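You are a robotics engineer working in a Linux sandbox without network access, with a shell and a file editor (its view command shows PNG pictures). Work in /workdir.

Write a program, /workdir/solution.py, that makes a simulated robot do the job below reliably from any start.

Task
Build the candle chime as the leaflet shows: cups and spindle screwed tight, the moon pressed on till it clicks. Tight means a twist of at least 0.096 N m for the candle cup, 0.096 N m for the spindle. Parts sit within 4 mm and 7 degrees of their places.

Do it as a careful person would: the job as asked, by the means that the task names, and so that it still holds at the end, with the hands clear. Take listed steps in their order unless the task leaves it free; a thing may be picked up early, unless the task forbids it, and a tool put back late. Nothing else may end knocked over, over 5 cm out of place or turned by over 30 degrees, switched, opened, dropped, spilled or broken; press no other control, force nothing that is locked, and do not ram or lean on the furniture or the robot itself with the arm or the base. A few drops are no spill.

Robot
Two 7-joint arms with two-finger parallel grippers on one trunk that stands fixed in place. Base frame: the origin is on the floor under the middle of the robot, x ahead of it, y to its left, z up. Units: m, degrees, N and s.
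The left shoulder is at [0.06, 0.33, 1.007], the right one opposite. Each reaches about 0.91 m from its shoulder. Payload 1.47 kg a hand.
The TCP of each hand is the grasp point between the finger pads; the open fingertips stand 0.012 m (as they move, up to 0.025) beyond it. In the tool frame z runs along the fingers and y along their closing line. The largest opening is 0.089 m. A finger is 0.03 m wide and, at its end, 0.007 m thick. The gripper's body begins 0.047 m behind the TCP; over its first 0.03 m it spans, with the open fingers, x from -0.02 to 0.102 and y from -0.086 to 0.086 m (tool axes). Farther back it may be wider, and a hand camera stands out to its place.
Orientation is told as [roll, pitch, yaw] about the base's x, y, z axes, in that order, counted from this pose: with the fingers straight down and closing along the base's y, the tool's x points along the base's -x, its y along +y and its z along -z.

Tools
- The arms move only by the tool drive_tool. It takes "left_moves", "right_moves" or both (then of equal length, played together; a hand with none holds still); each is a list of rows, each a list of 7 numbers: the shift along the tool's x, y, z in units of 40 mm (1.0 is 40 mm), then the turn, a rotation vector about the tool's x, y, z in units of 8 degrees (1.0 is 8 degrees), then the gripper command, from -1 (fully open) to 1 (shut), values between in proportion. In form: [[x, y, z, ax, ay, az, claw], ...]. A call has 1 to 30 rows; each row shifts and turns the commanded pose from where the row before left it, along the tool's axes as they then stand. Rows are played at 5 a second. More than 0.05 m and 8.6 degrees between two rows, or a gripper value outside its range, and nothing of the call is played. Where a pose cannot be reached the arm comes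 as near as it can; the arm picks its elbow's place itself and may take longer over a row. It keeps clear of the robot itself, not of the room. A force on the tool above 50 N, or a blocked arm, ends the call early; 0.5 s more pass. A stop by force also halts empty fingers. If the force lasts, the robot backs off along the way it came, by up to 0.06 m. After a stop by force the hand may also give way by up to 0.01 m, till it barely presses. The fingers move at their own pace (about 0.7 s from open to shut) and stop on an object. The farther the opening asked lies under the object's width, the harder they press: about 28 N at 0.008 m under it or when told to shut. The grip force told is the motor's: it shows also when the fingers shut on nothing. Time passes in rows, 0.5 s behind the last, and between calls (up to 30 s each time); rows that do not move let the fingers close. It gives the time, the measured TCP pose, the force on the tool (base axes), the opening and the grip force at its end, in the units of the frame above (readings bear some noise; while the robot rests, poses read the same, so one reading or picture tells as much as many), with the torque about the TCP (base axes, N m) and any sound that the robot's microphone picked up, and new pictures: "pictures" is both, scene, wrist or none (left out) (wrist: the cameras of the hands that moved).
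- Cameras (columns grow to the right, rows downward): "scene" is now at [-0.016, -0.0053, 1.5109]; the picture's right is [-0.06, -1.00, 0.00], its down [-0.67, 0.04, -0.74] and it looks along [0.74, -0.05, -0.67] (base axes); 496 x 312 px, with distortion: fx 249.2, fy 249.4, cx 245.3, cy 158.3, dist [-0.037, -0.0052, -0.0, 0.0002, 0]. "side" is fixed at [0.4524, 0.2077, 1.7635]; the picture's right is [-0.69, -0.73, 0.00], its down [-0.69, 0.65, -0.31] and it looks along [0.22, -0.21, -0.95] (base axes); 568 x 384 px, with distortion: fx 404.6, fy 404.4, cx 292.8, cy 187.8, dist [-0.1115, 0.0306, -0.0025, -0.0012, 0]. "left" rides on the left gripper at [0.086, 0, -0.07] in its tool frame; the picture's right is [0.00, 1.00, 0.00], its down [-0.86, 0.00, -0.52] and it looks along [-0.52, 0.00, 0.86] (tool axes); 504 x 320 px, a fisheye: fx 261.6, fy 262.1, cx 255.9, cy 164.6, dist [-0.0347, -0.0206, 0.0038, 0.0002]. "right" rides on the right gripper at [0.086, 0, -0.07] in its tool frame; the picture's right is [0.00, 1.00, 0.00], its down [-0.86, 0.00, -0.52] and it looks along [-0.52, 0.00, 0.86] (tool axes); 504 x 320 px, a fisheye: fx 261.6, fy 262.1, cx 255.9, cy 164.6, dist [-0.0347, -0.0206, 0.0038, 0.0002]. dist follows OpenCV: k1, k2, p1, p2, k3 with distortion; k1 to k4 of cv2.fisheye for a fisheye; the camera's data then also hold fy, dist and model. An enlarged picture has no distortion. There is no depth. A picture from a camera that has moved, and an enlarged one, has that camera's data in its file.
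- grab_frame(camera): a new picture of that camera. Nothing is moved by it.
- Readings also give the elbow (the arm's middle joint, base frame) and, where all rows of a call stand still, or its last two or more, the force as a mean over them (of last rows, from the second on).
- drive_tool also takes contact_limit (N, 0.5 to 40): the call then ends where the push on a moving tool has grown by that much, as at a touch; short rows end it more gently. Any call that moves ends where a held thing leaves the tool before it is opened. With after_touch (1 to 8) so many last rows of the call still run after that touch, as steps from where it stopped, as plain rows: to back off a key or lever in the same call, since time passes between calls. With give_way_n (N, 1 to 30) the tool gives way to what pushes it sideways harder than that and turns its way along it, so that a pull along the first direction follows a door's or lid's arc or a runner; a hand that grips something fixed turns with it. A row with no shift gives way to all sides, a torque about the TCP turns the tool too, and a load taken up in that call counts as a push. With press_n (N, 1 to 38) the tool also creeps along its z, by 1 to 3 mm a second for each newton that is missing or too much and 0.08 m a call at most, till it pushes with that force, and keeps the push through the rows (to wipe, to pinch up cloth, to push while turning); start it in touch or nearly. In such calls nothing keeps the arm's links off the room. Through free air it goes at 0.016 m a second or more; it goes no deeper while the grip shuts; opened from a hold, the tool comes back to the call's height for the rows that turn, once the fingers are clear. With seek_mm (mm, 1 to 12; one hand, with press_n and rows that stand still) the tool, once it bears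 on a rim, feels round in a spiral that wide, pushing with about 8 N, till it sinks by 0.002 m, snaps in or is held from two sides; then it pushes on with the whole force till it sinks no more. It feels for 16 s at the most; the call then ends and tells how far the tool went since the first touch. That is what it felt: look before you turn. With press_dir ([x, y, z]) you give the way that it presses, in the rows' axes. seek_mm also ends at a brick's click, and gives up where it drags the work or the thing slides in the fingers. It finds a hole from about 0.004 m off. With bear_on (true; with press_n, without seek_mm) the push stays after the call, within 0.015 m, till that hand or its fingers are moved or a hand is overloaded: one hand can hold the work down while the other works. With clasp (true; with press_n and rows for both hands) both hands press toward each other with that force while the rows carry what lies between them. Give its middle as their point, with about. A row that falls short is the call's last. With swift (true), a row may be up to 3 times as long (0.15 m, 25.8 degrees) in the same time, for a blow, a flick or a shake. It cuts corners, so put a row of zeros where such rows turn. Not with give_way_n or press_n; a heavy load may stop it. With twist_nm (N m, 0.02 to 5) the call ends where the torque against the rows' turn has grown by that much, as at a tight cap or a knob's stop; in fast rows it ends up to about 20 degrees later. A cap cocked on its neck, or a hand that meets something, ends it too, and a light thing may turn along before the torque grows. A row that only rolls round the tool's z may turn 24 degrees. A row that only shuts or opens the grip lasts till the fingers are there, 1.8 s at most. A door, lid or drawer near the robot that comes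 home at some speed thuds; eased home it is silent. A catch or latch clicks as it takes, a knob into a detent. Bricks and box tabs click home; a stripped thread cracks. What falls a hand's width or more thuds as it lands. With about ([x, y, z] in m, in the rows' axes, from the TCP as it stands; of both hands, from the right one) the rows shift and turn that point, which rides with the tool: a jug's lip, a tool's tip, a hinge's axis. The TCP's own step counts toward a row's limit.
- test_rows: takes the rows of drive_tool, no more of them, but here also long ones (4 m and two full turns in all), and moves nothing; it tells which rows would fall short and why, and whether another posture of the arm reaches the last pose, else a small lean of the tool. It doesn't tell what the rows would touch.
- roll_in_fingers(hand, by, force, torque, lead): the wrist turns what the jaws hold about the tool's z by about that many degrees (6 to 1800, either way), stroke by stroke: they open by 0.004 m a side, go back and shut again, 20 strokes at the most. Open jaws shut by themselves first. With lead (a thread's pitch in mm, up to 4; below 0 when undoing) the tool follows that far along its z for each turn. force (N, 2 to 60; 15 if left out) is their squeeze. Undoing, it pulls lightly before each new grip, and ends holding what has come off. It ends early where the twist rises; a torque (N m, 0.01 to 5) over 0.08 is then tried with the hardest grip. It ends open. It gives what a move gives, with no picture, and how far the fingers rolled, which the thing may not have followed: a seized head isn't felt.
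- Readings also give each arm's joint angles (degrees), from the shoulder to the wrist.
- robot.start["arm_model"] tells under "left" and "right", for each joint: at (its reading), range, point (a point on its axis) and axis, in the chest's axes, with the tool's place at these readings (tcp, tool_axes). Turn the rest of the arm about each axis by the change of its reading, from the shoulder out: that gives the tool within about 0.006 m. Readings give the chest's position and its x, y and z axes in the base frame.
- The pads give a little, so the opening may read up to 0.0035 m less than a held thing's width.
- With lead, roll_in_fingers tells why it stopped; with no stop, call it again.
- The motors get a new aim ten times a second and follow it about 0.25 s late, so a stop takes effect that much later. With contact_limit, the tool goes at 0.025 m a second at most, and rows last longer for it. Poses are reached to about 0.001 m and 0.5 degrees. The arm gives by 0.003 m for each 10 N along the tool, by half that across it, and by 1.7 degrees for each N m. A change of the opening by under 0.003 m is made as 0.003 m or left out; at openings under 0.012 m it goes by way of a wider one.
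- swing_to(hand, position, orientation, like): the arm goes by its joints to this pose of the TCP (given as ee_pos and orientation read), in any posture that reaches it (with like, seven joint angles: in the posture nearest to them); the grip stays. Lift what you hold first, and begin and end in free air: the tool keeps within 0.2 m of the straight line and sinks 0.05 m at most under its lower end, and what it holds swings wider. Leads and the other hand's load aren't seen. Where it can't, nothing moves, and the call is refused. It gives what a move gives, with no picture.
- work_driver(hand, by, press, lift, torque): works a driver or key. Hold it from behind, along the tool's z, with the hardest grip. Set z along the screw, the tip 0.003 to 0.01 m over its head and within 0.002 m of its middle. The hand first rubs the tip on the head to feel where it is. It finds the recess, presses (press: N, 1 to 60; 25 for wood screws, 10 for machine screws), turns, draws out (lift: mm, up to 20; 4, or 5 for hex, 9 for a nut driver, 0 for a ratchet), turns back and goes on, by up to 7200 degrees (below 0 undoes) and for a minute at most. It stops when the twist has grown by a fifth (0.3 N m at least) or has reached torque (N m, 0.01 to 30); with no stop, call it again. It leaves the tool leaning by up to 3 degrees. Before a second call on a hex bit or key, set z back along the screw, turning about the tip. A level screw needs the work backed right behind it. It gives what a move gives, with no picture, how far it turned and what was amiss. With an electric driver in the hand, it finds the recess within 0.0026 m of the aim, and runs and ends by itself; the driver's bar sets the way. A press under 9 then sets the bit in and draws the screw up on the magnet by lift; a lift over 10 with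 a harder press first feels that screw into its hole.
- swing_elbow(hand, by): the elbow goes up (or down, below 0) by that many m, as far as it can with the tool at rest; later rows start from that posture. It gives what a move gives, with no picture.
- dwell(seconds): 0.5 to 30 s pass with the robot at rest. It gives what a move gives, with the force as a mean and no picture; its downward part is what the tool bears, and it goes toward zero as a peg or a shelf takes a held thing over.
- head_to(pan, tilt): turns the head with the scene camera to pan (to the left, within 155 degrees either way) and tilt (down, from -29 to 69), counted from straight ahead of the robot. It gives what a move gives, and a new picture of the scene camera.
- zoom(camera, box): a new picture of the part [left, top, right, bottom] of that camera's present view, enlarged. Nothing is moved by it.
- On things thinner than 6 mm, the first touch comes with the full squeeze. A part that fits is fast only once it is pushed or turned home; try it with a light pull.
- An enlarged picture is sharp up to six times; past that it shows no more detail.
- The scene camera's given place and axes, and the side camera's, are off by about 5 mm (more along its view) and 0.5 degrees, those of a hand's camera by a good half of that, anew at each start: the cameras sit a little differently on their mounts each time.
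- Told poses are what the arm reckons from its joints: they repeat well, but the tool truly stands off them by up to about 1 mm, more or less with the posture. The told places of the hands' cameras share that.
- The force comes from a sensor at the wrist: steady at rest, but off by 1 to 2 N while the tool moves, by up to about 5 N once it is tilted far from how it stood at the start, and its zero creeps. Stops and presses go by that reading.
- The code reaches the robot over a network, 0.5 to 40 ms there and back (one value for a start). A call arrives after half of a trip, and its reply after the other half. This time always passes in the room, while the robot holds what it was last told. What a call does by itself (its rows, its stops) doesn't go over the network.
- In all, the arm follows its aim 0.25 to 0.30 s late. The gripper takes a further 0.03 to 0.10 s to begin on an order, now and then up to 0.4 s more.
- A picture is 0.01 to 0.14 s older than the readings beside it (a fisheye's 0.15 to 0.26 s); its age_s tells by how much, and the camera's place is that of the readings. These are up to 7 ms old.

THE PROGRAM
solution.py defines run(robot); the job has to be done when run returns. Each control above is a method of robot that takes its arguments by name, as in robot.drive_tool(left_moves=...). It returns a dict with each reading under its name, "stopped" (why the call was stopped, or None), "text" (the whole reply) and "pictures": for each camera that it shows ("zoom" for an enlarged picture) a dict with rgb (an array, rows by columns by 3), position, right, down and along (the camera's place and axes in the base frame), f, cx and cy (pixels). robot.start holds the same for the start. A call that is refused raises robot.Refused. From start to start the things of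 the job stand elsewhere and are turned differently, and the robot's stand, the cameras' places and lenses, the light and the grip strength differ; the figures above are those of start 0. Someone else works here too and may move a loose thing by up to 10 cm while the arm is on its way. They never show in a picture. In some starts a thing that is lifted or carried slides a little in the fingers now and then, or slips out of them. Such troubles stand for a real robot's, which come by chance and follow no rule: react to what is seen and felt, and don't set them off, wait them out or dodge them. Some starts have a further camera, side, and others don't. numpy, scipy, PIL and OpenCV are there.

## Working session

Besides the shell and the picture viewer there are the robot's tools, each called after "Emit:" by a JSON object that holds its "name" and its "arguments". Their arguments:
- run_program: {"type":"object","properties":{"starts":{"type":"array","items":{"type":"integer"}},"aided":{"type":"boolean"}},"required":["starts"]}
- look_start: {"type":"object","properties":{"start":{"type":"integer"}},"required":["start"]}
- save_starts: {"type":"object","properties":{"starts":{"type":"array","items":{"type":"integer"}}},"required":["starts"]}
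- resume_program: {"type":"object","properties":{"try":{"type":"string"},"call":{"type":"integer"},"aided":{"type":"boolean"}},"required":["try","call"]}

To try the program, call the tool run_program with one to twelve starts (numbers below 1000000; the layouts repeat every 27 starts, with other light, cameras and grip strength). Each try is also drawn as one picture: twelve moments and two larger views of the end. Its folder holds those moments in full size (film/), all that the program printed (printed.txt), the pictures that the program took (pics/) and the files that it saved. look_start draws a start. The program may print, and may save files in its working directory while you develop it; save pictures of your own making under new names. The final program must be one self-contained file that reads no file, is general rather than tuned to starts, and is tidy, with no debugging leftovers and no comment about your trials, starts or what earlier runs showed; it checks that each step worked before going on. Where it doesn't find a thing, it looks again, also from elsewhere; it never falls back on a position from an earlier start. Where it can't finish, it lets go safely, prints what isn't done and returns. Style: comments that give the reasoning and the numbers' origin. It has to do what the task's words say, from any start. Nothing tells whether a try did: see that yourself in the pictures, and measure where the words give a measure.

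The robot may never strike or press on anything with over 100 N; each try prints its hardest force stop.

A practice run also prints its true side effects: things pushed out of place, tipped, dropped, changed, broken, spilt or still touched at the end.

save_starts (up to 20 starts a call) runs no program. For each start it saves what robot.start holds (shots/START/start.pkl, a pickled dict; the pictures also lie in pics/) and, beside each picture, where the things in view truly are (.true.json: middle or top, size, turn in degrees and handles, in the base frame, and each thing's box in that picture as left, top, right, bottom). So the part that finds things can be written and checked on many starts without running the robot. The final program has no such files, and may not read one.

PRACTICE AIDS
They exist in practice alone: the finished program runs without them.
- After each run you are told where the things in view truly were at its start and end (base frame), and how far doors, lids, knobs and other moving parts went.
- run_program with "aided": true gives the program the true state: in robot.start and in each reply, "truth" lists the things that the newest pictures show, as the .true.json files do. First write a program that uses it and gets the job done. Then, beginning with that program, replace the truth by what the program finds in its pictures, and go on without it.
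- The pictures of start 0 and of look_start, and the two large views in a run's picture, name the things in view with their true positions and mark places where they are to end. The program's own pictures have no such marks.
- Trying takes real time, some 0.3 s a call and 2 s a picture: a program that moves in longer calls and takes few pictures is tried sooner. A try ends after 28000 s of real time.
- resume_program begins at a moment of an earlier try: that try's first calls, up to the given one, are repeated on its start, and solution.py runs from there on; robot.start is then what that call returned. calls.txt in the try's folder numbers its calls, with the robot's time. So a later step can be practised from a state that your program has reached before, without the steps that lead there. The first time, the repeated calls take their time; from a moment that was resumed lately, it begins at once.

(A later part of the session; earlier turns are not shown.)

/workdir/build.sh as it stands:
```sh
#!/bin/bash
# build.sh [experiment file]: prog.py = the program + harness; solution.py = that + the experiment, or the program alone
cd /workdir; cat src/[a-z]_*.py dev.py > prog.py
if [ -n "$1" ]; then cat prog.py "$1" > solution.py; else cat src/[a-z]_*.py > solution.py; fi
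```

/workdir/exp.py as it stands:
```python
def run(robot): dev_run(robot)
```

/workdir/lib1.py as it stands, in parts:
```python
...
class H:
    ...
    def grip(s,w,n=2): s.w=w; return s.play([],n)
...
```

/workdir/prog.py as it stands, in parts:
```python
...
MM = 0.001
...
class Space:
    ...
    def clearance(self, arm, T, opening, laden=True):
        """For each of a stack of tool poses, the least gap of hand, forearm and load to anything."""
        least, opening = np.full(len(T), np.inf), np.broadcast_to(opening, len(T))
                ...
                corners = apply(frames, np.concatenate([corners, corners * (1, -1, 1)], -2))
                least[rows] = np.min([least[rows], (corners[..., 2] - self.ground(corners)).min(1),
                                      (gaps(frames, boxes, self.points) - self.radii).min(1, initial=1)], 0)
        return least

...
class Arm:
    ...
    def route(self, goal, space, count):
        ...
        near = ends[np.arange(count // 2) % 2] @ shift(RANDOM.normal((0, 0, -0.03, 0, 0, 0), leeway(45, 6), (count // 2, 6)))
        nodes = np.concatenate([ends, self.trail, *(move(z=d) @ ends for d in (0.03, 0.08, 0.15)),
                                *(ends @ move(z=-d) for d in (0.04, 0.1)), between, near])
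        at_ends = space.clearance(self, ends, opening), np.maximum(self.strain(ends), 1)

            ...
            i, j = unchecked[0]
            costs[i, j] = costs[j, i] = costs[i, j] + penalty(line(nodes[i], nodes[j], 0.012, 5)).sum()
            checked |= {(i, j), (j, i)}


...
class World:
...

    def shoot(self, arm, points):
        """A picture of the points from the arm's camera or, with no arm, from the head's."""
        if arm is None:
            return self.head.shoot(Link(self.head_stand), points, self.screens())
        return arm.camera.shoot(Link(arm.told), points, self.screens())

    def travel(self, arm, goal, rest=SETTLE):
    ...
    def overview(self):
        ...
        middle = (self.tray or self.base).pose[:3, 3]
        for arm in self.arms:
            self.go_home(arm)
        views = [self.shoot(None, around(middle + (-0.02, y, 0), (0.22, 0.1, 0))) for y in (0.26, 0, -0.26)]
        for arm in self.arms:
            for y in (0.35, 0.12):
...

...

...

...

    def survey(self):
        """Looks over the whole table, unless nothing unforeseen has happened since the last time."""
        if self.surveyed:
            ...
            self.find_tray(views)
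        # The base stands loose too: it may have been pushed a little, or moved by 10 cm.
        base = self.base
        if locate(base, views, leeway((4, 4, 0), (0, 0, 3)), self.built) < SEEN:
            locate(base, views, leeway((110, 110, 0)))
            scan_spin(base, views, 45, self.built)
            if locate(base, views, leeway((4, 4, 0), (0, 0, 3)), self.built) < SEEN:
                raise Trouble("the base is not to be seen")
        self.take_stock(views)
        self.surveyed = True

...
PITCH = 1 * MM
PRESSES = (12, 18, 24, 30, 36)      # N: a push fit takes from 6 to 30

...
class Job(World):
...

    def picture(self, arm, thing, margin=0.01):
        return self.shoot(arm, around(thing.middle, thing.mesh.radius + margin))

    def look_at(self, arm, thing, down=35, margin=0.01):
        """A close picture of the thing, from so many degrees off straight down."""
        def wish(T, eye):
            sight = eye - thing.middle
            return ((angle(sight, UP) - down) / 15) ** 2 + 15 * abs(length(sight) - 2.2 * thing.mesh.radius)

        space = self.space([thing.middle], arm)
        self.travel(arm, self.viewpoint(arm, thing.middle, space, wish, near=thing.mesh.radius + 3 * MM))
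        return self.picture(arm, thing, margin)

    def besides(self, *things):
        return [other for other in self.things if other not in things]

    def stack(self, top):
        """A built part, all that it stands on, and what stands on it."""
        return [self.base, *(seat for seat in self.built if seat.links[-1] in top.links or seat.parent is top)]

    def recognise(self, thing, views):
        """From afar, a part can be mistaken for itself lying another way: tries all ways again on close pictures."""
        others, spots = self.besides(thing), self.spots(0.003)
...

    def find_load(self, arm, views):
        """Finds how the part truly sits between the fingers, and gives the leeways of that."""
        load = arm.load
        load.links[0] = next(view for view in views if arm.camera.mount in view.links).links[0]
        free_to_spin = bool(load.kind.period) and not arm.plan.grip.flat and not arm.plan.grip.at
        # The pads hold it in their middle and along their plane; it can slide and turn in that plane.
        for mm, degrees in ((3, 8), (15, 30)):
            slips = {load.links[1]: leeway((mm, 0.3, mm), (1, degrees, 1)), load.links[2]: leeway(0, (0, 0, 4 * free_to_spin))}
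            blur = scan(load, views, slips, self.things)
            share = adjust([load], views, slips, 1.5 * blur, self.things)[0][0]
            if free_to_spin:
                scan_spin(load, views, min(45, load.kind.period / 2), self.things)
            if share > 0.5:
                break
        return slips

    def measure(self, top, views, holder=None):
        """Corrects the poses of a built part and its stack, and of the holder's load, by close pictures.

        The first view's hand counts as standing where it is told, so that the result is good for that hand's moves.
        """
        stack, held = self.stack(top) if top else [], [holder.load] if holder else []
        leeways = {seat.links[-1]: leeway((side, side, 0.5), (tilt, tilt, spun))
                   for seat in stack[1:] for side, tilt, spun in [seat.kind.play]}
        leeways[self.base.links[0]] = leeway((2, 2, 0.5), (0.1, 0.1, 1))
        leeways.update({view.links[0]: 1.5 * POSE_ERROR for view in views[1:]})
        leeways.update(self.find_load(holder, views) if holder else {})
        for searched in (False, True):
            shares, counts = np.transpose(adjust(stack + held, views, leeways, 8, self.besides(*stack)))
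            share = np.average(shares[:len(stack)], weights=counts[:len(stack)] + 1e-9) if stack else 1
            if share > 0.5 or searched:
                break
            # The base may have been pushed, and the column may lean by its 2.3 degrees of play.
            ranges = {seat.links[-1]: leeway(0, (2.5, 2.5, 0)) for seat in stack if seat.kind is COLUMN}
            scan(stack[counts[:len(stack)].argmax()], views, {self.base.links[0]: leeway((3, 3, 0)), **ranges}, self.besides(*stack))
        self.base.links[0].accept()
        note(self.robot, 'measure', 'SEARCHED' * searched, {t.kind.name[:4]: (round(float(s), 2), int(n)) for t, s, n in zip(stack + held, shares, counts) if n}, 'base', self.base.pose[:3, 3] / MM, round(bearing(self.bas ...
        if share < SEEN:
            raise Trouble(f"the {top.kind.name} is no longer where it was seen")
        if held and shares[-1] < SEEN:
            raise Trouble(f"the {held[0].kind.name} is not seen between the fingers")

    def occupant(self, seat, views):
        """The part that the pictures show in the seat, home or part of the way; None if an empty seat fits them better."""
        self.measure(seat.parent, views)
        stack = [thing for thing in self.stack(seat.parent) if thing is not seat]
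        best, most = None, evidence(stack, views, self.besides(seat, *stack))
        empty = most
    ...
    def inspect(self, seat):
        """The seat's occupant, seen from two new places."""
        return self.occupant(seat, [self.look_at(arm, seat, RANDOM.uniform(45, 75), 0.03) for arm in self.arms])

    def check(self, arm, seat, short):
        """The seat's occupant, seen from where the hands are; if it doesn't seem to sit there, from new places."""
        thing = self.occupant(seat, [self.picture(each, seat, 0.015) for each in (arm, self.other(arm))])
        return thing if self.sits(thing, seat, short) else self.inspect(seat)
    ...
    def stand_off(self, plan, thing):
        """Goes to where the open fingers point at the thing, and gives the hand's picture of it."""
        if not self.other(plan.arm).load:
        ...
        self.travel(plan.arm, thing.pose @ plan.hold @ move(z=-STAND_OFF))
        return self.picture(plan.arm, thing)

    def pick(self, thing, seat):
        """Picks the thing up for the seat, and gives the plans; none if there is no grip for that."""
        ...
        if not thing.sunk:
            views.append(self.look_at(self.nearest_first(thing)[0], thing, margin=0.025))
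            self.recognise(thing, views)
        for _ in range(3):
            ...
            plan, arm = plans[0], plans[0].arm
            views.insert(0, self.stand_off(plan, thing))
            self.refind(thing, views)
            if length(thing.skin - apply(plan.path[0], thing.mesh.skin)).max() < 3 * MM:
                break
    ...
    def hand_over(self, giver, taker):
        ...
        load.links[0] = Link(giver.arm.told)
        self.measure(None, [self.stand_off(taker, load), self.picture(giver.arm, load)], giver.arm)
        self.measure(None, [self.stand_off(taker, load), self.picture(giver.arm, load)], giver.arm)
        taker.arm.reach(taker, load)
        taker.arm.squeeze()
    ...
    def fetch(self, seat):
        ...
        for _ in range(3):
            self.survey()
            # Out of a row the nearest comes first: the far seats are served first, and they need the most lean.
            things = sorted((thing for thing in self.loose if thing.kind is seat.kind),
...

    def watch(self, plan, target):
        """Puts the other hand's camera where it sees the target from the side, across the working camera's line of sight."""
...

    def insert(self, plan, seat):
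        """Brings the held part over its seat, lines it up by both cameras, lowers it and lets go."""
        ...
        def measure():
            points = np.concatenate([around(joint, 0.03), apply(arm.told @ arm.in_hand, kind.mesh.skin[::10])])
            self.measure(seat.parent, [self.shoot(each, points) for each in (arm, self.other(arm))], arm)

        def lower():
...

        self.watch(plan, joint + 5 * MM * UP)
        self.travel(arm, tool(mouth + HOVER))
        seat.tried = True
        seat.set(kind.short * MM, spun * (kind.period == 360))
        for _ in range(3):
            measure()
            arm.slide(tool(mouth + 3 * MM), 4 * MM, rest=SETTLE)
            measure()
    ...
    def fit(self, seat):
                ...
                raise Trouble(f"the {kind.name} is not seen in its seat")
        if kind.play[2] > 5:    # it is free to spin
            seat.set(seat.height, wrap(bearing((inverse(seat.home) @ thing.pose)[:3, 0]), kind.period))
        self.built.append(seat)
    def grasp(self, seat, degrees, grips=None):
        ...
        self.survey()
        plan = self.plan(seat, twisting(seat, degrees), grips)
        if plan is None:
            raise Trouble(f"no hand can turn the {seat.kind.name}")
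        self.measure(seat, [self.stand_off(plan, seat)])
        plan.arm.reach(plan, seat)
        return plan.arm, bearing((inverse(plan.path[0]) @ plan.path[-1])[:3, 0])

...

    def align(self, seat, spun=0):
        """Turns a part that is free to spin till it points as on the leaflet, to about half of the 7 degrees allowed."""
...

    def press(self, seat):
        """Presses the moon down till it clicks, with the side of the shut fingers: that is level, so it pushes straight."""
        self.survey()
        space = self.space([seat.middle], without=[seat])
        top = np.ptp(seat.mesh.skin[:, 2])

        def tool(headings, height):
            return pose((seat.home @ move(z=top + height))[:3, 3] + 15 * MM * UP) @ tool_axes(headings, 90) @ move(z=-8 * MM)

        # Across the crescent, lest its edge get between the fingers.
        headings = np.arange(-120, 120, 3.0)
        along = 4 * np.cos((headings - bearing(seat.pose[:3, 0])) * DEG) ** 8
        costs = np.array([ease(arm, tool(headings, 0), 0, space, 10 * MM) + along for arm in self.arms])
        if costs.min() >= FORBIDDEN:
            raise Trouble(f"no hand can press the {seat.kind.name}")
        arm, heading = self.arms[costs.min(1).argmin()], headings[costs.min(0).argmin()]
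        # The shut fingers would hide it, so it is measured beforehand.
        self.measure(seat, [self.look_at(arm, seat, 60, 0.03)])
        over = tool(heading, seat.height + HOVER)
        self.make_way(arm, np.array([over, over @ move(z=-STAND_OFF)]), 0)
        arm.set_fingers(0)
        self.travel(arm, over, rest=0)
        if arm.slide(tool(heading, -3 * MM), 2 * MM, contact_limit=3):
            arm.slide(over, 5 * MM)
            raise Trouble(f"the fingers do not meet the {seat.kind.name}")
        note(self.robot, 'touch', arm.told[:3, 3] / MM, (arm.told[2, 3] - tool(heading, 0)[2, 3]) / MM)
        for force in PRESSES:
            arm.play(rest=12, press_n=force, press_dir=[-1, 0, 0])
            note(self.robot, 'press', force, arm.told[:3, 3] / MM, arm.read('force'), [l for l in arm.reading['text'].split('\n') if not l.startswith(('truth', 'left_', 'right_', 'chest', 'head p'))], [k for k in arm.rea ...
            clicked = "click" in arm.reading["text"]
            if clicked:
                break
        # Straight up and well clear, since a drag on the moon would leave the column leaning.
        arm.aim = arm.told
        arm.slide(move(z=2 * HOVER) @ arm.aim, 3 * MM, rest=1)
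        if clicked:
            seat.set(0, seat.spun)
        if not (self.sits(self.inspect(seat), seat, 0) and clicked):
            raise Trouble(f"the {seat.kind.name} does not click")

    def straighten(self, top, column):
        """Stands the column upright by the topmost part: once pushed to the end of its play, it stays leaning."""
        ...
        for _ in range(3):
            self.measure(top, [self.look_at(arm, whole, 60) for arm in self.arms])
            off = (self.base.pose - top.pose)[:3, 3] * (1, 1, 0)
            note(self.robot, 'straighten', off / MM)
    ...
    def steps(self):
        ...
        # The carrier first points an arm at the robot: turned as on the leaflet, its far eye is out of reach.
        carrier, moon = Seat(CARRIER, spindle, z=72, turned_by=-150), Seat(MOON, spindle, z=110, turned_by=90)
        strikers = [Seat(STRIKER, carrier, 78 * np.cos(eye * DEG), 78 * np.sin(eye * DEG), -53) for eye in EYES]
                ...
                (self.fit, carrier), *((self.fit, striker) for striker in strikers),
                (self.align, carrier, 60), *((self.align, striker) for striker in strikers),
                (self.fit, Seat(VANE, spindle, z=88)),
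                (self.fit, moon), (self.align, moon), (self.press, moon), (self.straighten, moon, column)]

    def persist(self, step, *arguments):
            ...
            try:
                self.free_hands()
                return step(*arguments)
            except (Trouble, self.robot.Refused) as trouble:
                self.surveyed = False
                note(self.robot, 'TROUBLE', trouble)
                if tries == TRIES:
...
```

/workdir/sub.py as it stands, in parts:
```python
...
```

```bash
cd /workdir; cat > e2.py <<'E'
from sub import *
sub(e,'''    def shoot(self, arm, points):
        """A picture of the points from the arm's camera or, with no arm, from the head's."""
        if arm is None:
            return self.head.shoot(Link(self.head_stand), points, self.screens())
        return arm.camera.shoot(Link(arm.told), points, self.screens())
''','''    def shoot(self, arm, points, stand=None):
        """A picture of the points from the arm's camera or, with no arm, from the head's."""
        if arm is None:
            return self.head.shoot(Link(self.head_stand), points, self.screens())
        return arm.camera.shoot(stand or Link(arm.told), points, self.screens())
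''',
'''        # The base stands loose too: it may have been pushed a little, or moved by 10 cm.
        base = self.base
        if locate(base, views, leeway((4, 4, 0), (0, 0, 3)), self.built) < SEEN:
            locate(base, views, leeway((110, 110, 0)))
            scan_spin(base, views, 45, self.built)
            if locate(base, views, leeway((4, 4, 0), (0, 0, 3)), self.built) < SEEN:
                raise Trouble("the base is not to be seen")
        self.take_stock(views)
''','''        self.follow_tray(views)
        self.take_stock(views)
''',
'''    def survey(self):
''','''    def follow_tray(self, views):
        """Tray and base stand loose too: each may have been pushed a little, or moved by 10 cm with all that is on it."""
        base, tray, near = self.base, Thing(TRAY, [Link(self.tray.pose)]), leeway((4, 4, 0), (0, 0, 3))
        if locate(tray, views, leeway((110, 110, 0), (0, 0, 5)), self.things) > locate(self.tray, views, near / 2, self.things) + 0.1:
            for thing in (base, *self.stands, *self.loose):
                thing.links[0].nominal = tray.pose @ inverse(self.tray.pose) @ thing.links[0].nominal
            self.tray = tray
        if locate(base, views, near, self.built) < SEEN:
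            locate(base, views, leeway((110, 110, 0)))
            scan_spin(base, views, 45, self.built)
            if locate(base, views, near, self.built) < SEEN:
                raise Trouble("the base is not to be seen")

    def survey(self):
''')

between(g,'    def picture(self, arm, thing, margin=0.01):','    def besides(self','''    def picture(self, arm, thing, margin=0.01):
        return self.shoot(arm, around(thing.middle, thing.mesh.radius + margin))

    def pictures(self, arms, points):
        """A close picture from each arm; and from the last a wide one, since close ones hardly show how the base is turned."""
        views = [self.shoot(arm, points) for arm in arms]
        wide = np.concatenate([points, around(self.base.middle, (PLATE[0], PLATE[0], 0))])
        return [*views, self.shoot(arms[-1], wide, views[-1].links[0])]

    def pictures_of(self, arms, thing, margin=0.01):
        return self.pictures(arms, around(thing.middle, thing.mesh.radius + margin))

    def face(self, arm, thing, down=35):
        """Brings the arm's camera close to the thing, looking from so many degrees off straight down."""
        def wish(T, eye):
            sight = eye - thing.middle
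            return ((angle(sight, UP) - down) / 15) ** 2 + 15 * abs(length(sight) - 2.2 * thing.mesh.radius)

        space = self.space([thing.middle], arm)
        self.travel(arm, self.viewpoint(arm, thing.middle, space, wish, near=thing.mesh.radius + 3 * MM))

''')

between(g,'    def find_load(self, arm, views):','    def occupant(','''    def find_load(self, arm, views):
        """Finds how the part truly sits between the fingers, and gives the leeways of that."""
        load = arm.load
        load.links[0] = next(view for view in views if arm.camera.mount in view.links).links[0]
        free_to_spin = bool(load.kind.period) and not arm.plan.grip.flat and not arm.plan.grip.at

        def slips(mm, degrees):
            """The pads hold it in their middle and along their plane; it can slide and turn in that plane."""
            return {load.links[1]: leeway((mm, 0.3, mm), (1, degrees, 1)), load.links[2]: leeway(0, (0, 0, 4 * free_to_spin))}

        # It most likely sits as it was taken, or as last seen. A wider search counts only if it fits clearly better,
        # since the end of a part is easily matched to the rim of the seat behind it.
        best, most, last_seen = None, -1, load.links[1].correction
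        for start, mm, degrees in ((np.zeros(6), 0, 0), (last_seen, 0, 0), (last_seen, 3, 8), (last_seen, 15, 30)):
            load.links[1].correction, leeways = start, slips(max(mm, 3), max(degrees, 8))
            width = 1.5 * scan(load, views, leeways, self.things) if mm else 5
            share = adjust([load], views, leeways, width, self.things)[0][0]
            if free_to_spin and (best is None or share < 0.5):
                scan_spin(load, views, min(45, load.kind.period / 2), self.things)
                share = adjust([load], views, leeways, 5, self.things)[0][0]
            if share > most + 0.04:
                best, most = (leeways, [(link.nominal, link.correction) for link in leeways]), share
            if mm and most > 0.5:
                break
        leeways, states = best
        for link, state in zip(leeways, states):
            link.nominal, link.correction = state
        return leeways

    def measure(self, top, views, holder=None):
        """Corrects the poses of a built part and its stack, and of the holder's load, by close pictures.

        The first view's hand counts as standing where it is told, so that the result is good for that hand's moves.
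        """
        stack, held = self.stack(top) if top else [], [holder.load] if holder else []
        leeways = {seat.links[-1]: leeway((side, side, 0.5), (tilt, tilt, spun))
                   for seat in stack[1:] for side, tilt, spun in [seat.kind.play]}
        leeways[self.base.links[0]] = leeway((2, 2, 0.5), (0.1, 0.1, 1))
        leeways.update({view.links[0]: 1.5 * POSE_ERROR for view in views if view.links[0] is not views[0].links[0]})
        leeways.update(self.find_load(holder, views) if holder else {})

        def fitted():
            shares, counts = np.transpose(adjust(stack + held, views, leeways, 8, self.besides(*stack)))
            return shares, counts, np.average(shares[:len(stack)], weights=counts[:len(stack)] + 1e-9) if stack else 1

        shares, counts, share = fitted()
        # The lightest touch sets the carrier, a striker or the wheel spinning.
        spun = [seat for seat, seen, count in zip(stack, shares, counts) if seat.kind.spins_freely and seen < 0.55 and count > 100]
        if any([scan_spin(seat, views, seat.kind.period / 2, self.besides(seat)) for seat in spun]):
            shares, counts, share = fitted()
        searched = share < 0.5
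        if share < 0.5:
            # The base may have been pushed, and the column may lean by its 2.3 degrees of play.
            ranges = {seat.links[-1]: leeway(0, (2.5, 2.5, 0)) for seat in stack if seat.kind is COLUMN}
            scan(stack[counts[:len(stack)].argmax()], views, {self.base.links[0]: leeway((3, 3, 0)), **ranges}, self.besides(*stack))
            shares, counts, share = fitted()
        self.base.links[0].accept()
        note(self.robot, 'measure', 'SEARCHED' * int(searched), 'SPUN' * len(spun), {t.kind.name[:4]: (round(float(s), 2), int(n)) for t, s, n in zip(stack + held, shares, counts) if n}, 'base', self.base.pose[:3, 3] / MM, round(bearing(self.base.pose[:3, 0]), 1), *[('lean', (t.pose[:2, 2] / DEG).round(1)) for t in stack if t.kind is COLUMN], *[('held', (l.links[1].correction / leeway(1, 1)).round(1), round(float(bearing((l.links[1].nominal @ l.links[2].pose @ holder.plan.hold)[:3, 0])), 1)) for l in held], 'obs', [(v.links[0].correction[:3] / MM).round(1) for v in views[1:2]], views=views, things=stack + held)
        if share < SEEN:
            raise Trouble(f"the {top.kind.name} is no longer where it was seen")
        if held and shares[-1] < SEEN:
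            raise Trouble(f"the {held[0].kind.name} is not seen between the fingers")

''')
sub(g,'''        self.measure(seat.parent, views)
        stack = [thing''','''        self.measure(seat.parent, views)
        views = views[:-1]      # the wide one adds nothing here
        stack = [thing''',
'''        return self.occupant(seat, [self.look_at(arm, seat, RANDOM.uniform(45, 75), 0.03) for arm in self.arms])
''','''        for arm in self.arms:
            self.face(arm, seat, RANDOM.uniform(45, 75))
        return self.occupant(seat, self.pictures_of(self.arms, seat, 0.03))
''',
'''self.occupant(seat, [self.picture(each, seat, 0.015) for each in (arm, self.other(arm))])''','''self.occupant(seat, self.pictures_of((arm, self.other(arm)), seat, 0.015))''',
'''        """Goes to where the open fingers point at the thing, and gives the hand's picture of it."""''','''        """Goes to where the open fingers point at the thing."""''',
'''        return self.picture(plan.arm, thing)

''','''
''',
'''            views.append(self.look_at(self.nearest_first(thing)[0], thing, margin=0.025))
''','''            arm = self.nearest_first(thing)[0]
            self.face(arm, thing)
            views.append(self.picture(arm, thing, 0.025))
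''',
'''            views.insert(0, self.stand_off(plan, thing))
''','''            self.stand_off(plan, thing)
            views.insert(0, self.picture(arm, thing))
''',
'''        self.measure(None, [self.stand_off(taker, load), self.picture(giver.arm, load)], giver.arm)
        self.measure(None, [self.stand_off(taker, load), self.picture(giver.arm, load)], giver.arm)
''','''        for _ in range(2):
            self.stand_off(taker, load)
            self.measure(None, [self.picture(plan.arm, load) for plan in (taker, giver)], giver.arm)
''',
'''        self.measure(seat, [self.stand_off(plan, seat)])
''','''        self.stand_off(plan, seat)
        self.measure(seat, self.pictures_of([plan.arm], seat))
''')

between(g,'    def watch(self, plan, target):','    def insert(','''    def watch(self, plan, target, earlier):
        """Puts the other hand's camera where it sees the target from the side, and gives that line of sight.

        It looks across the working camera's line, across the plane in which the part can slip, and not as it did earlier.
        """
        arm, other = plan.arm, self.other(plan.arm)
        tools = plan.tools[[-5, -3, -1]]    # over the seat, in it, and drawn back
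        working = unit((tools[0] @ arm.camera.pose)[:3, 3] - target)

        def wish(T, eye):
            sight = unit(eye - target)
            return (2 * dot(sight, working) ** 2 + 2 * (1 - abs(dot(sight, tools[0, :3, 1]))) ** 2 + ((angle(sight, UP) - 62) / 18) ** 2
                    + 12 * length(eye - target) + sum(np.maximum(3 - angle(sight, each) / 12, 0) for each in earlier))

        space = self.space([target], other, extra=[filling(arm.bodies(T, plan.opening)[:2]) for T in tools])
        self.travel(other, self.viewpoint(other, target, space, wish, near=0.022), rest=SETTLE * bool(earlier))
        return (other.aim @ other.camera.pose)[:3, 3] - target

''')
sub(g,'''            self.measure(seat.parent, [self.shoot(each, points) for each in (arm, self.other(arm))], arm)
''','''            self.measure(seat.parent, self.pictures((arm, self.other(arm)), points), arm)
            # The hand makes up for a slip by standing otherwise than planned, and there may be no room for that.
            tools = np.array([tool(mouth), tool(last), tool(last) @ move(z=-STAND_OFF)])
            if self.space([joint]).clearance(arm, tools, plan.opening, laden=False).min() < -2 * MM or arm.strain(tools).max() > 1.2:
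                raise Trouble(f"the {kind.name} has slipped too far in the fingers")
''',
'''        self.watch(plan, joint + 5 * MM * UP)
        self.travel(arm, tool(mouth + HOVER))
        seat.tried = True
        seat.set(kind.short * MM, spun * (kind.period == 360))
        for _ in range(3):
            measure()
''','''        seat.tried, sights = True, []
        seat.set(kind.short * MM, spun * (kind.period == 360))
        for _ in range(3):
            sights.append(self.watch(plan, joint + 5 * MM * UP, sights))
            self.travel(arm, tool(mouth + HOVER))
            measure()
''',
'''        if kind.play[2] > 5:    # it is free to spin
''','''        if kind.spins_freely:
''')
between(g,'    def align(self, seat, spun=0):','    def press(','''    def align(self, seat, heading):
        """Turns a part that is free to spin till it points as on the leaflet, to half of the 4 mm and 7 degrees allowed."""
        arm = self.nearest_first(seat)[0]
        self.face(arm, seat)
        for _ in range(6):
            self.measure(seat, self.pictures_of([arm], seat))
            degrees = wrap(heading - bearing((inverse(self.base.pose) @ seat.pose)[:3, 0]), seat.kind.period)
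            note(self.robot, 'align', round(degrees, 1))
            if abs(degrees) < 3.5 and all(length(each.place[:2, 3]) * abs(degrees) * DEG < 2 * MM for each in self.built if each.parent is seat):
                return
            arm, sweep = self.grasp(seat, degrees)
            angles = np.linspace(0, sweep, int(abs(sweep) / 5) + 2)[1:]
            arm.squeeze(seat.pose @ turn(z=angles) @ arm.plan.hold, rest=2)
            seat.set(seat.height, bearing((inverse(seat.home) @ arm.told @ inverse(arm.plan.hold))[:3, 0]))
            arm.withdraw()
        raise Trouble(f"the {seat.kind.name} does not turn into place")

''')
between(g,'    def press(self, seat):','    def straighten(','''    def press(self, seat):
        """Presses the moon down till it clicks, with the side of the shut fingers: that is level, so it pushes straight."""
        space = self.space([seat.middle], without=[seat])
        top = np.ptp(seat.mesh.skin[:, 2])

        def tool(headings, height):
            return pose((seat.home @ move(z=top + height))[:3, 3] + 15 * MM * UP) @ tool_axes(headings, 90) @ move(z=-8 * MM)

        # Across the crescent, lest its edge get between the fingers.
        headings = np.arange(-120, 120, 3.0)
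        along = 4 * np.cos((headings - bearing(seat.pose[:3, 0])) * DEG) ** 8
        costs = np.array([ease(arm, tool(headings, 0), 0, space, 10 * MM) + along for arm in self.arms])
        if costs.min() >= FORBIDDEN:
            raise Trouble(f"no hand can press the {seat.kind.name}")
        arm, heading = self.arms[costs.min(1).argmin()], headings[costs.min(0).argmin()]
        # The shut fingers would hide it, so it is measured beforehand.
        self.face(arm, seat, 60)
        self.measure(seat, self.pictures_of([arm], seat, 0.03))
        over = tool(heading, seat.height + HOVER)
        self.make_way(arm, np.array([over, over @ move(z=-STAND_OFF)]), 0)
        arm.set_fingers(0)
        self.travel(arm, over, rest=0)
        arm.heard, clicked = "", False
        if not arm.slide(tool(heading, -3 * MM), 2 * MM, contact_limit=3):
            for force in PRESSES:
                arm.play(rest=12, press_n=force, press_dir=[-1, 0, 0])
                note(self.robot, 'press', force, arm.told[:3, 3] / MM, arm.read('force'), arm.heard)
                clicked = "snap" in arm.heard or "click" in arm.heard
                if clicked:
                    break
        # Straight up and well clear, since a drag on the moon would leave the column leaning.
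        arm.aim = arm.told
        arm.slide(move(z=2 * HOVER) @ arm.aim, 3 * MM, rest=1)
        if not clicked:
            raise Trouble(f"the {seat.kind.name} does not click")
        seat.set(0, seat.spun)

''')
sub(g,'''            self.measure(top, [self.look_at(arm, whole, 60) for arm in self.arms])
''','''            for arm in self.arms:
                self.face(arm, whole, 60)
            self.measure(top, [self.picture(arm, whole) for arm in self.arms])
''',
'''        self.survey()
        plan = self.plan(seat, twisting''','''        plan = self.plan(seat, twisting''',
'PRESSES = (12, 18, 24, 30, 36)      # N: a push fit takes from 6 to 30','PRESSES = (12, 18, 24, 32)      # N: a push fit takes from 6 to 30',
'''Seat(CARRIER, spindle, z=72, turned_by=-150), Seat(MOON, spindle, z=110, turned_by=90)''','''Seat(CARRIER, spindle, z=72, turned_by=-145), Seat(MOON, spindle, z=112.7, turned_by=90)
        vane = Seat(VANE, spindle, z=88)''',
'''                (self.align, carrier, 60), *((self.align, striker) for striker in strikers),
                (self.fit, Seat(VANE, spindle, z=88)),
                (self.fit, moon), (self.align, moon), (self.press, moon), (self.straighten, moon, column)]
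''','''                *((self.align, seat, -90) for seat in (carrier, *strikers)),
                (self.fit, vane), (self.align, vane, 0),
                (self.fit, moon), (self.align, moon, 90), (self.press, moon), (self.straighten, moon, column)]
''',
'''                self.free_hands()
                return step(*arguments)
''','''                self.free_hands()
                if self.tray:
                    self.survey()
                return step(*arguments)
''')
E
python3 e2.py && ./build.sh exp.py && grep -n "look_at" src/*; cat > q5.py <<'E'
from prog import *
import time,glob,sys
def run(f):
    job,views,things=load(f); job.robot=None
    holder=next(a for a in job.arms if a.load)
    for v in views: v.update()
    t=time.time(); was=(holder.load.links[1].correction/leeway(1,1)).round(1)
    job.find_load(holder,views)
    print(f[5:],holder.load.kind.name[:5],was,'->',(holder.load.links[1].correction/leeway(1,1)).round(1),np.round(adjust([holder.load],views,{holder.load.links[1]:leeway()},1.5,job.things)[0],2),round(time.time()-t,1))
for f in sys.argv[1:]: run(f)
E
OMP_NUM_THREADS=1 python3 q5.py runs/024_start12/m06{38,41,55,75}.pk $(ls runs/024_start3/m04{3,4,5,6}*.pk runs/024_start4/m0{57,58,59,60,61}*.pk) 2>&1 | tail -20
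```

```text
024_start12/m0638.pk candl [-1.   0.2 -2.6 -0.2 -2.3  0.2] -> [-0.2  0.3 -0.8 -0.2  0.4  0.1] [  0.71 506.  ] 0.4
024_start12/m0641.pk candl [-2.  -0.  -3.5 -0.3 -4.5  0.7] -> [-0.3  0.3 -0.7  0.1  0.4  0. ] [  0.7 510. ] 0.3
024_start12/m0655.pk candl [-2.8 -0.2 -6.  -0.2 -8.1  0.9] -> [-0.2  0.3 -0.8  0.1  0.4  0. ] [  0.7 498. ] 0.3
024_start12/m0675.pk candl [ -5.8  -0.8  -8.4   0.3 -17.5   1.9] -> [ 0.2  0.2 -1.2 -0.2  0.6  0.1] [  0.7 510. ] 0.3
024_start3/m0432.pk candl [ 1.7  0.2 -5.4 -0.3 -0.7  0.1] -> [ 2.2  0.1 -4.9  0.4  0.8  0. ] [  0.71 517.  ] 0.4
024_start3/m0435.pk candl [ 1.2  0.3 -5.3  0.3 -1.3 -0.3] -> [ 1.2  0.3 -5.3  0.4 -1.3 -0.3] [  0.66 486.  ] 0.4
024_start3/m0449.pk candl [ 0.9  0.3 -4.8 -0.3 -4.7 -0. ] -> [ 1.9  0.1 -3.4 -0.1 -1.8  0.3] [  0.69 504.  ] 0.4
024_start3/m0452.pk candl [ 0.7  0.4 -5.5 -0.4 -5.9 -0.1] -> [ 1.8  0.1 -3.3  0.  -1.8  0.3] [  0.68 532.  ] 0.4
024_start3/m0466.pk candl [ 0.9  0.6 -6.5 -0.4 -8.6 -0.5] -> [ 0.9  0.6 -6.5 -0.4 -8.6 -0.4] [  0.59 463.  ] 0.4
024_start3/m0469.pk candl [ 0.7  0.5 -6.8 -0.5 -9.5 -0.4] -> [ 2.4 -0.1 -2.4  0.3 -1.3  0.6] [  0.63 520.  ] 0.4
024_start4/m0575.pk candl [-1.3  0.4  0.6  0.  -2.7 -0.6] -> [-0.1  0.2  0.2 -0.3 -0.2  0.1] [  0.68 506.  ] 0.4
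024_start4/m0578.pk candl [-2.8  0.4 -1.7 -0.3 -1.2 -0.5] -> [-0.8  0.1  0.5 -0.  -1.4 -0.1] [  0.57 517.  ] 0.4
024_start4/m0592.pk candl [-3.7  0.4 -2.  -0.4 -1.6 -0.6] -> [-0.5  0.1  0.1  0.  -1.2 -0.1] [  0.54 485.  ] 0.4
024_start4/m0595.pk candl [-4.9  0.7 -1.1 -0.6 -3.8 -1.4] -> [-0.5  0.   0.1 -0.  -1.  -0.3] [  0.63 464.  ] 0.4
024_start4/m0610.pk candl [-6.   0.8 -2.1 -1.  -5.7 -2.3] -> [-0.2  0.1  0.1 -0.4 -0.8  0. ] [  0.58 436.  ] 0.4
024_start4/m0613.pk candl [-7.   0.7 -0.8 -1.1 -6.8 -2.8] -> [-1.   0.   0.8 -0.1 -1.3 -0.2] [  0.61 430.  ] 0.3ls: cannot access 'runs/024_start4/m058*.pk': No such file or directory
ls: cannot access 'runs/024_start4/m060*.pk': No such file or directory
```

```bash
cd /workdir; cat > q6.py <<'E'
from prog import *
import time,glob,sys,io,contextlib
for st in sys.argv[1:]:
  for f in sorted(glob.glob(f'runs/024_start{st}/c*.pk'),reverse=True):
    job,steps=load(f); job.robot=None
    if steps[0][0]!='fit' or steps[0][1].kind is not CANDLE: continue
    seat=steps[0][1]
    for a in job.arms: a.aim=a.home; a.trail=a.aim[None]
    thing=sorted((t for t in job.loose if t.kind is CANDLE),key=lambda t:t.middle[0])[0]
    for rep in range(2):
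        with contextlib.redirect_stdout(io.StringIO()): plans=job.plans_for(thing,seat)
        if len(plans)!=1: print(f,len(plans)); continue
        p=plans[0]; arm=p.arm; job.loose.remove(thing)
        arm.aim=p.path[2]@p.hold; arm.plan=p; arm.reading=dict(arm.reading); arm.reading[arm.name+'_width']=.012
        arm.load=Thing(CANDLE,[Link(arm.aim),Link(np.eye(4)),Link(inverse(p.hold))])
        goal=p.path[3]@p.hold; sp=job.space([arm.aim[:3,3],goal[:3,3]],arm)
        t=time.time(); r=[[int(arm.route(goal,sp,c) is not None) for _ in range(3)] for c in (60,120)]
        print(f[9:],arm.name,'cost %.1f lean %.0f'%(p.cost,np.arctan2(p.hold[2,0],-p.hold[2,2])/DEG),'head',round(float(bearing(goal[:3,2]))),(seat.middle/MM).round()[:2],'ends',(sp.clearance(arm,np.array([arm.aim,goal]),12)/MM).round(),r,round(time.time()-t))
        arm.load=arm.plan=None; arm.aim=arm.home; job.loose.append(thing)
E
(OMP_NUM_THREADS=1 timeout 560 python3 q6.py 3 > o1.txt 2>&1 & OMP_NUM_THREADS=1 timeout 560 python3 q6.py 4 > o2.txt 2>&1; wait); cat o1.txt o2.txt
```

```text
start3/c19_414.pk left cost 1.0 lean 65 head -82 [735.   3.] ends [10.  6.] [[1, 1, 1], [1, 1, 1]] 56
start3/c19_414.pk left cost 1.1 lean 68 head -82 [735.   3.] ends [10.  7.] [[1, 1, 1], [1, 1, 1]] 60
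start3/c18_532.pk left cost 1.5 lean 80 head 14 [735. -83.] ends [9. 4.] [[1, 0, 0], [0, 1, 1]] 75
start3/c18_532.pk left cost 2.2 lean 80 head 15 [735. -83.] ends [9. 5.] [[0, 1, 0], [1, 1, 1]] 56
start3/c17_601.pk left cost 0.0 lean 4 head -2 [649.   1.] ends [ 9. 12.] [[1, 1, 1], [1, 1, 1]] 1
start3/c17_601.pk left cost 0.0 lean 6 head 2 [649.   1.] ends [ 9. 11.] [[1, 1, 1], [1, 1, 1]] 1
start3/c16_623.pk left cost 0.0 lean 17 head -9 [648. -83.] ends [10. 12.] [[1, 1, 1], [1, 1, 1]] 104
start3/c16_623.pk left cost 0.1 lean 19 head -2 [648. -83.] ends [10. 12.] [[1, 1, 1], [1, 1, 1]] 97
start4/c19_499.pk left cost 1.7 lean 65 head -82 [739.  -5.] ends [10.  4.] [[1, 1, 1], [1, 1, 1]] 53
start4/c19_499.pk right cost 1.4 lean 81 head -29 [739.  -5.] ends [10.  6.] [[1, 1, 1], [1, 1, 1]] 1
start4/c18_530.pk right cost 1.4 lean 77 head 79 [732. -92.] ends [10. 11.] [[1, 1, 1], [1, 1, 1]] 46
start4/c18_530.pk left cost 1.4 lean 81 head 11 [732. -92.] ends [10.  5.] [[0, 1, 0], [1, 0, 0]] 92
start4/c17_673.pk left cost 0.0 lean 4 head -17 [653.   2.] ends [10. 10.] [[1, 1, 1], [1, 1, 1]] 0
start4/c17_673.pk left cost 0.0 lean 4 head -9 [653.   2.] ends [10. 12.] [[1, 1, 1], [1, 1, 1]] 1
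start4/c16_694.pk left cost 0.0 lean 14 head -9 [643. -82.] ends [10. 12.] [[1, 1, 1], [1, 1, 1]] 110
start4/c16_694.pk left cost 0.0 lean 14 head -8 [643. -82.] ends [10. 12.] [[1, 1, 1], [1, 1, 1]] 83
```

```bash
cd /workdir; cat > e3.py <<'E'
from sub import *
sub(d,'''        """For each of a stack of tool poses, the least gap of hand, forearm and load to anything."""''',
'''        """For each of a stack of tool poses, the least gap of hand, forearm and load to anything; exact up to 40 mm."""''',
'''                least[rows] = np.min([least[rows], (corners[..., 2] - self.ground(corners)).min(1),
                                      (gaps(frames, boxes, self.points) - self.radii).min(1, initial=1)], 0)
''','''                near = ((self.points > corners.min((0, 1)) - 0.05) & (self.points < corners.max((0, 1)) + 0.05)).all(1)
                least[rows] = np.min([least[rows], (corners[..., 2] - self.ground(corners)).min(1),
                                      (gaps(frames, boxes, self.points[near]) - self.radii[near]).min(1, initial=1)], 0)
''',
'''        nodes = np.concatenate([ends, self.trail, *(move(z=d) @ ends for d in (0.03, 0.08, 0.15)),
                                *(ends @ move(z=-d) for d in (0.04, 0.1)), between, near])
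''','''        aside = [*grid((-0.07, 0, 0.07), (-0.07, 0, 0.07), (0.01,)), *(d * UP for d in (0.03, 0.08, 0.15))]
        nodes = np.concatenate([ends, self.trail, *(pose(step) @ ends for step in aside),
                                *(ends @ move(z=-d) for d in (0.04, 0.1)), between, near])
''',
'''            costs[i, j] = costs[j, i] = costs[i, j] + penalty(line(nodes[i], nodes[j], 0.012, 5)).sum()
''','''            poses = line(nodes[i], nodes[j], 0.012, 5)
            blocked = penalty(poses[::5]).max() >= 1e4      # a first glance spares most of the work
            costs[i, j] = costs[j, i] = costs[i, j] + (1e4 if blocked else penalty(poses).sum())
''')
E
python3 e3.py && ./build.sh exp.py; sed -i 's/for rep in range(2)/for rep in range(1)/' q6.py; (OMP_NUM_THREADS=1 timeout 560 python3 q6.py 3 3 > o1.txt 2>&1 & OMP_NUM_THREADS=1 timeout 560 python3 q6.py 4 4 > o2.txt 2>&1; wait); cat o1.txt o2.txt
```

```text
start3/c19_414.pk left cost 1.0 lean 65 head -82 [735.   3.] ends [10.  6.] [[1, 1, 1], [1, 1, 1]] 53
start3/c18_532.pk right cost 2.0 lean 73 head 89 [735. -83.] ends [ 9. 12.] [[1, 1, 1], [1, 1, 1]] 47
start3/c17_601.pk left cost 0.0 lean 5 head -9 [649.   1.] ends [ 9. 12.] [[1, 1, 1], [1, 1, 1]] 1
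start3/c16_623.pk left cost 0.0 lean 16 head -13 [648. -83.] ends [10.  6.] [[1, 1, 1], [1, 1, 1]] 94
start3/c19_414.pk left cost 1.2 lean 60 head -84 [735.   3.] ends [10.  5.] [[1, 1, 1], [1, 1, 1]] 31
start3/c18_532.pk right cost 1.7 lean 75 head 88 [735. -83.] ends [ 9. 11.] [[1, 1, 1], [1, 1, 1]] 39
start3/c17_601.pk left cost 0.0 lean 4 head 0 [649.   1.] ends [ 9. 13.] [[1, 1, 1], [1, 1, 1]] 1
start3/c16_623.pk left cost 0.1 lean 17 head -4 [648. -83.] ends [10. 12.] [[1, 1, 1], [1, 1, 1]] 106
start4/c19_499.pk left cost 1.7 lean 65 head -82 [739.  -5.] ends [10.  4.] [[1, 1, 1], [1, 1, 1]] 53
start4/c18_530.pk right cost 1.8 lean 78 head 86 [732. -92.] ends [10. 12.] [[1, 1, 1], [1, 1, 1]] 48
start4/c17_673.pk left cost 0.0 lean 9 head -2 [653.   2.] ends [10.  9.] [[1, 1, 1], [1, 1, 1]] 1
start4/c16_694.pk left cost 0.0 lean 17 head -4 [643. -82.] ends [10. 12.] [[1, 1, 1], [1, 1, 1]] 107
start4/c19_499.pk left cost 1.4 lean 70 head -80 [739.  -5.] ends [10.  5.] [[1, 1, 1], [1, 1, 1]] 43
start4/c18_530.pk right cost 1.4 lean 78 head 85 [732. -92.] ends [10. 13.] [[1, 1, 1], [1, 1, 1]] 47
start4/c17_673.pk left cost 0.0 lean 6 head -16 [653.   2.] ends [10. 10.] [[1, 1, 1], [1, 1, 1]] 1
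start4/c16_694.pk left cost 0.0 lean 18 head -1 [643. -82.] ends [10. 12.] [[1, 1, 1], [1, 1, 1]] 106
```

```bash
cd /workdir; ls; cat build.sh; cat exp.py; cat dev.py; wc -l src/*; cat show.sh
```

```text
build.sh
crop.py
d1.py
d10.py
d2.py
d3.py
d4.py
d5.py
d6.py
d6b.py
d7.py
d8.py
d9.py
dev.py
dimfit.py
e1.py
e2.py
e3.py
ex.py
exp.py
geo.py
k1.py
lib0.py
lib1.py
m180.py
m2.py
models.py
mont.py
o.png
o1.txt
o2.txt
p1.py
p2.py
p3.py
p4.py
p5.py
pics
prog.py
prog_bg.py
q1.py
q2.py
q3.py
q4.py
q5.py
q6.py
r1.py
runs
shots
show.sh
showtruth.py
solution.py
src
src_v4
src_v5
start0
sub.py
t1.py
t2.py
t3.py
t4.py
t5.py
v1.py
v10.py
v2.py
v3.py
v4.pk
v4.py
v5.py
v6.py
v7.py
v8.py
v9.py
#!/bin/bash
# build.sh [experiment file]: prog.py = the program + harness; solution.py = that + the experiment, or the program alone
cd /workdir; cat src/[a-z]_*.py dev.py > prog.py
if [ -n "$1" ]; then cat prog.py "$1" > solution.py; else cat src/[a-z]_*.py > solution.py; fi
def run(robot): dev_run(robot)


# ================================================================ DEV HARNESS
import pickle, time as _time, os as _os, sys as _sys
np.set_printoptions(precision=2, suppress=True, linewidth=170)
_G = globals()
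def _names():
    d = {}
    for k, v in _G.items():
        if isinstance(v, (Kind, Mesh)): d[id(v)] = k
        if isinstance(v, Kind):
            d[id(v.mesh)] = k + '.mesh'
            if v.holder: d[id(v.holder)] = k + '.holder'
    return d
def save(path, obj):
    names = _names()
    class P(pickle.Pickler):
        def persistent_id(self, o):
            if hasattr(type(o), 'IS_ROBOT'): return 'ROBOT'
            if isinstance(o, type) and _G.get(o.__name__) is o: return o.__name__
            return names.get(id(o))
        def reducer_override(self, o):
            if isinstance(o, View):
                return _G['View'], (dict(rgb=o.rgb, f=o.f, cx=o.centre[0], cy=o.centre[1]), o.links, o.screens, o.palette)
            return NotImplemented
    with open(path, 'wb') as f: P(f).dump(obj)
def load(path, robot=None):
    class U(pickle.Unpickler):
        def persistent_load(self, n):
            if n == 'View': return lambda a, b, c, d=None: View(a, b, c, d)
            return robot if n == 'ROBOT' else eval(n, _G)
    with open(path, 'rb') as f: return U(f).load()
class Spy:
    """Counts calls, keeps the last reply and the truth."""
    IS_ROBOT = True
    def __init__(s, robot): s.r, s.start, s.Refused, s.n, s.t, s.truth, s.log = robot, robot.start, robot.Refused, 0, 0, [], open('log.txt', 'w', 1)
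    def __getattr__(s, name):
        f = getattr(s.r, name)
        def call(**k):
            out = f(**k); s.n += 1; s.t = out.get('t', s.t); s.truth = out.get('truth') or s.truth
            h = 'left' if 'left_moves' in k else 'right' if 'right_moves' in k else None
            if h:
                known = ('left', 'right', 't:', 'chest', 'head', 'stopped', 'truth')
                extra = ' '.join(x for x in out['text'].split('\n') if not x.startswith(known))
                print(s.n, 't', out['t'], h[0], len(k[h + '_moves']), {a: b for a, b in k.items() if 'moves' not in a} or '', 'p', out[h + '_ee_pos'], 'F', out.get(h + '_mean force', out[h + '_force']),
                      'T', out[h + '_torque'], 'w', out[h + '_width'], 'j', np.round(out[h + '_joint angles']).astype(int).tolist(), (out['stopped'] or '')[:150], extra[:200], file=s.log)
            else: print(s.n, name, k, *([out['t'], np.round(out[k['hand'] + '_joint angles']).astype(int).tolist(), out[k['hand'] + '_ee_pos'], out['stopped'] or ''] if 'hand' in k else []), file=s.log)
            return out
        return call
JOB = None
def note(robot, *a, views=None, things=None, plan=None):
    if plan:
        p = plan; T = p.path[[0, -1]] @ p.hold
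        a += (p.arm.name, 'w', p.grip.width, 'cost %.1f lean %.0f' % (p.cost, np.arctan2(p.hold[2, 0], -p.hold[2, 2]) / DEG), 'head', wrap(bearing(T[:, :3, 1]) + 90).round(), 'centre', (p.centre / MM).round(1), 'op %.0f' % p.opening)
    print('##', *a, file=robot.log if robot else None)
    if a[0] == 'TROUBLE': print('call', robot.n, end=' ')
    if views and robot:
        others = [t for t in JOB.things if t not in things]
        sheet('v%04d_%s.jpg' % (robot.n, a[0]), [draw(v, things, others) for v in views], len(views))
        save('m%04d.pk' % robot.n, (JOB, views, things))
def draw(view, things, around=(), scale=1):
    im = cv2.resize(view.rgb, None, fx=scale, fy=scale, interpolation=cv2.INTER_CUBIC).copy()
    sc = view.screens_of([*things, *around])
    for t in things:
        p = view.outline(t.mesh, t.pose, sc, 300)
        for u, v in (view.pixels(apply(t.pose, t.mesh.points[p])) + .5) * scale - .5:
            cv2.circle(im, (int(round(u)), int(round(v))), 0, (255, 0, 0), -1)
    return im
def sheet(path, ims, cols):
    from PIL import Image
    h, w = max(i.shape[0] for i in ims), max(i.shape[1] for i in ims)
    o = Image.new('RGB', (w * cols, h * -(-len(ims) // cols)))
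    for k, i in enumerate(ims): o.paste(Image.fromarray(i), (w * (k % cols), h * (k // cols)))
    o.save(path, quality=92)
STOP_AFTER, SKIP = 99, ()
def dev_run(robot, checkpoint=None):
    import traceback
    global JOB
    robot, wall = Spy(robot), _time.time()
    try:
        if checkpoint:
            job, steps = load(checkpoint, robot); robot.n = int(checkpoint[:-3].rsplit('_', 1)[1]); JOB = job
        else:
            JOB = job = Job(robot); job.persist(job.prepare)
            steps = [(s[0].__name__, *s[1:]) for s in job.steps() if s[1].kind not in SKIP][:STOP_AFTER]
        while steps:
            note(robot, '========', steps[0][0], steps[0][1].kind.name, 't', robot.t, 'wall', round(_time.time() - wall)); save('c%02d_%d.pk' % (len(steps), robot.n), (job, steps))
            job.persist(getattr(job, steps[0][0]), *steps[0][1:]); steps.pop(0)
        for arm in job.arms: job.go_home(arm)
    except Exception: print(traceback.format_exc()[-700:])
    print('built', len(JOB.built), 't', robot.t, 'calls', robot.n, 'wall', round(_time.time() - wall))
   231 src/a_geometry.py
   145 src/b_kit.py
   414 src/c_vision.py
   313 src/d_arm.py
   297 src/e_world.py
   208 src/f_plan.py
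   600 src/g_job.py
  2208 total
show () 
{ 
    awk -v a=$2 -v b=$3 '$1+0>=a&&$1+0<=b&&$1!="##"{f=1} $1!="##"&&$1+0>b{f=0} f' runs/$1/log.txt | sed 's/stopped in row.*was asked.*/LIMIT/; s/array(//g; s/np.float64//g; s/ T \[[^]]*\]//' | grep -v " zoom " | cut -c1-${4:-230}
}
```

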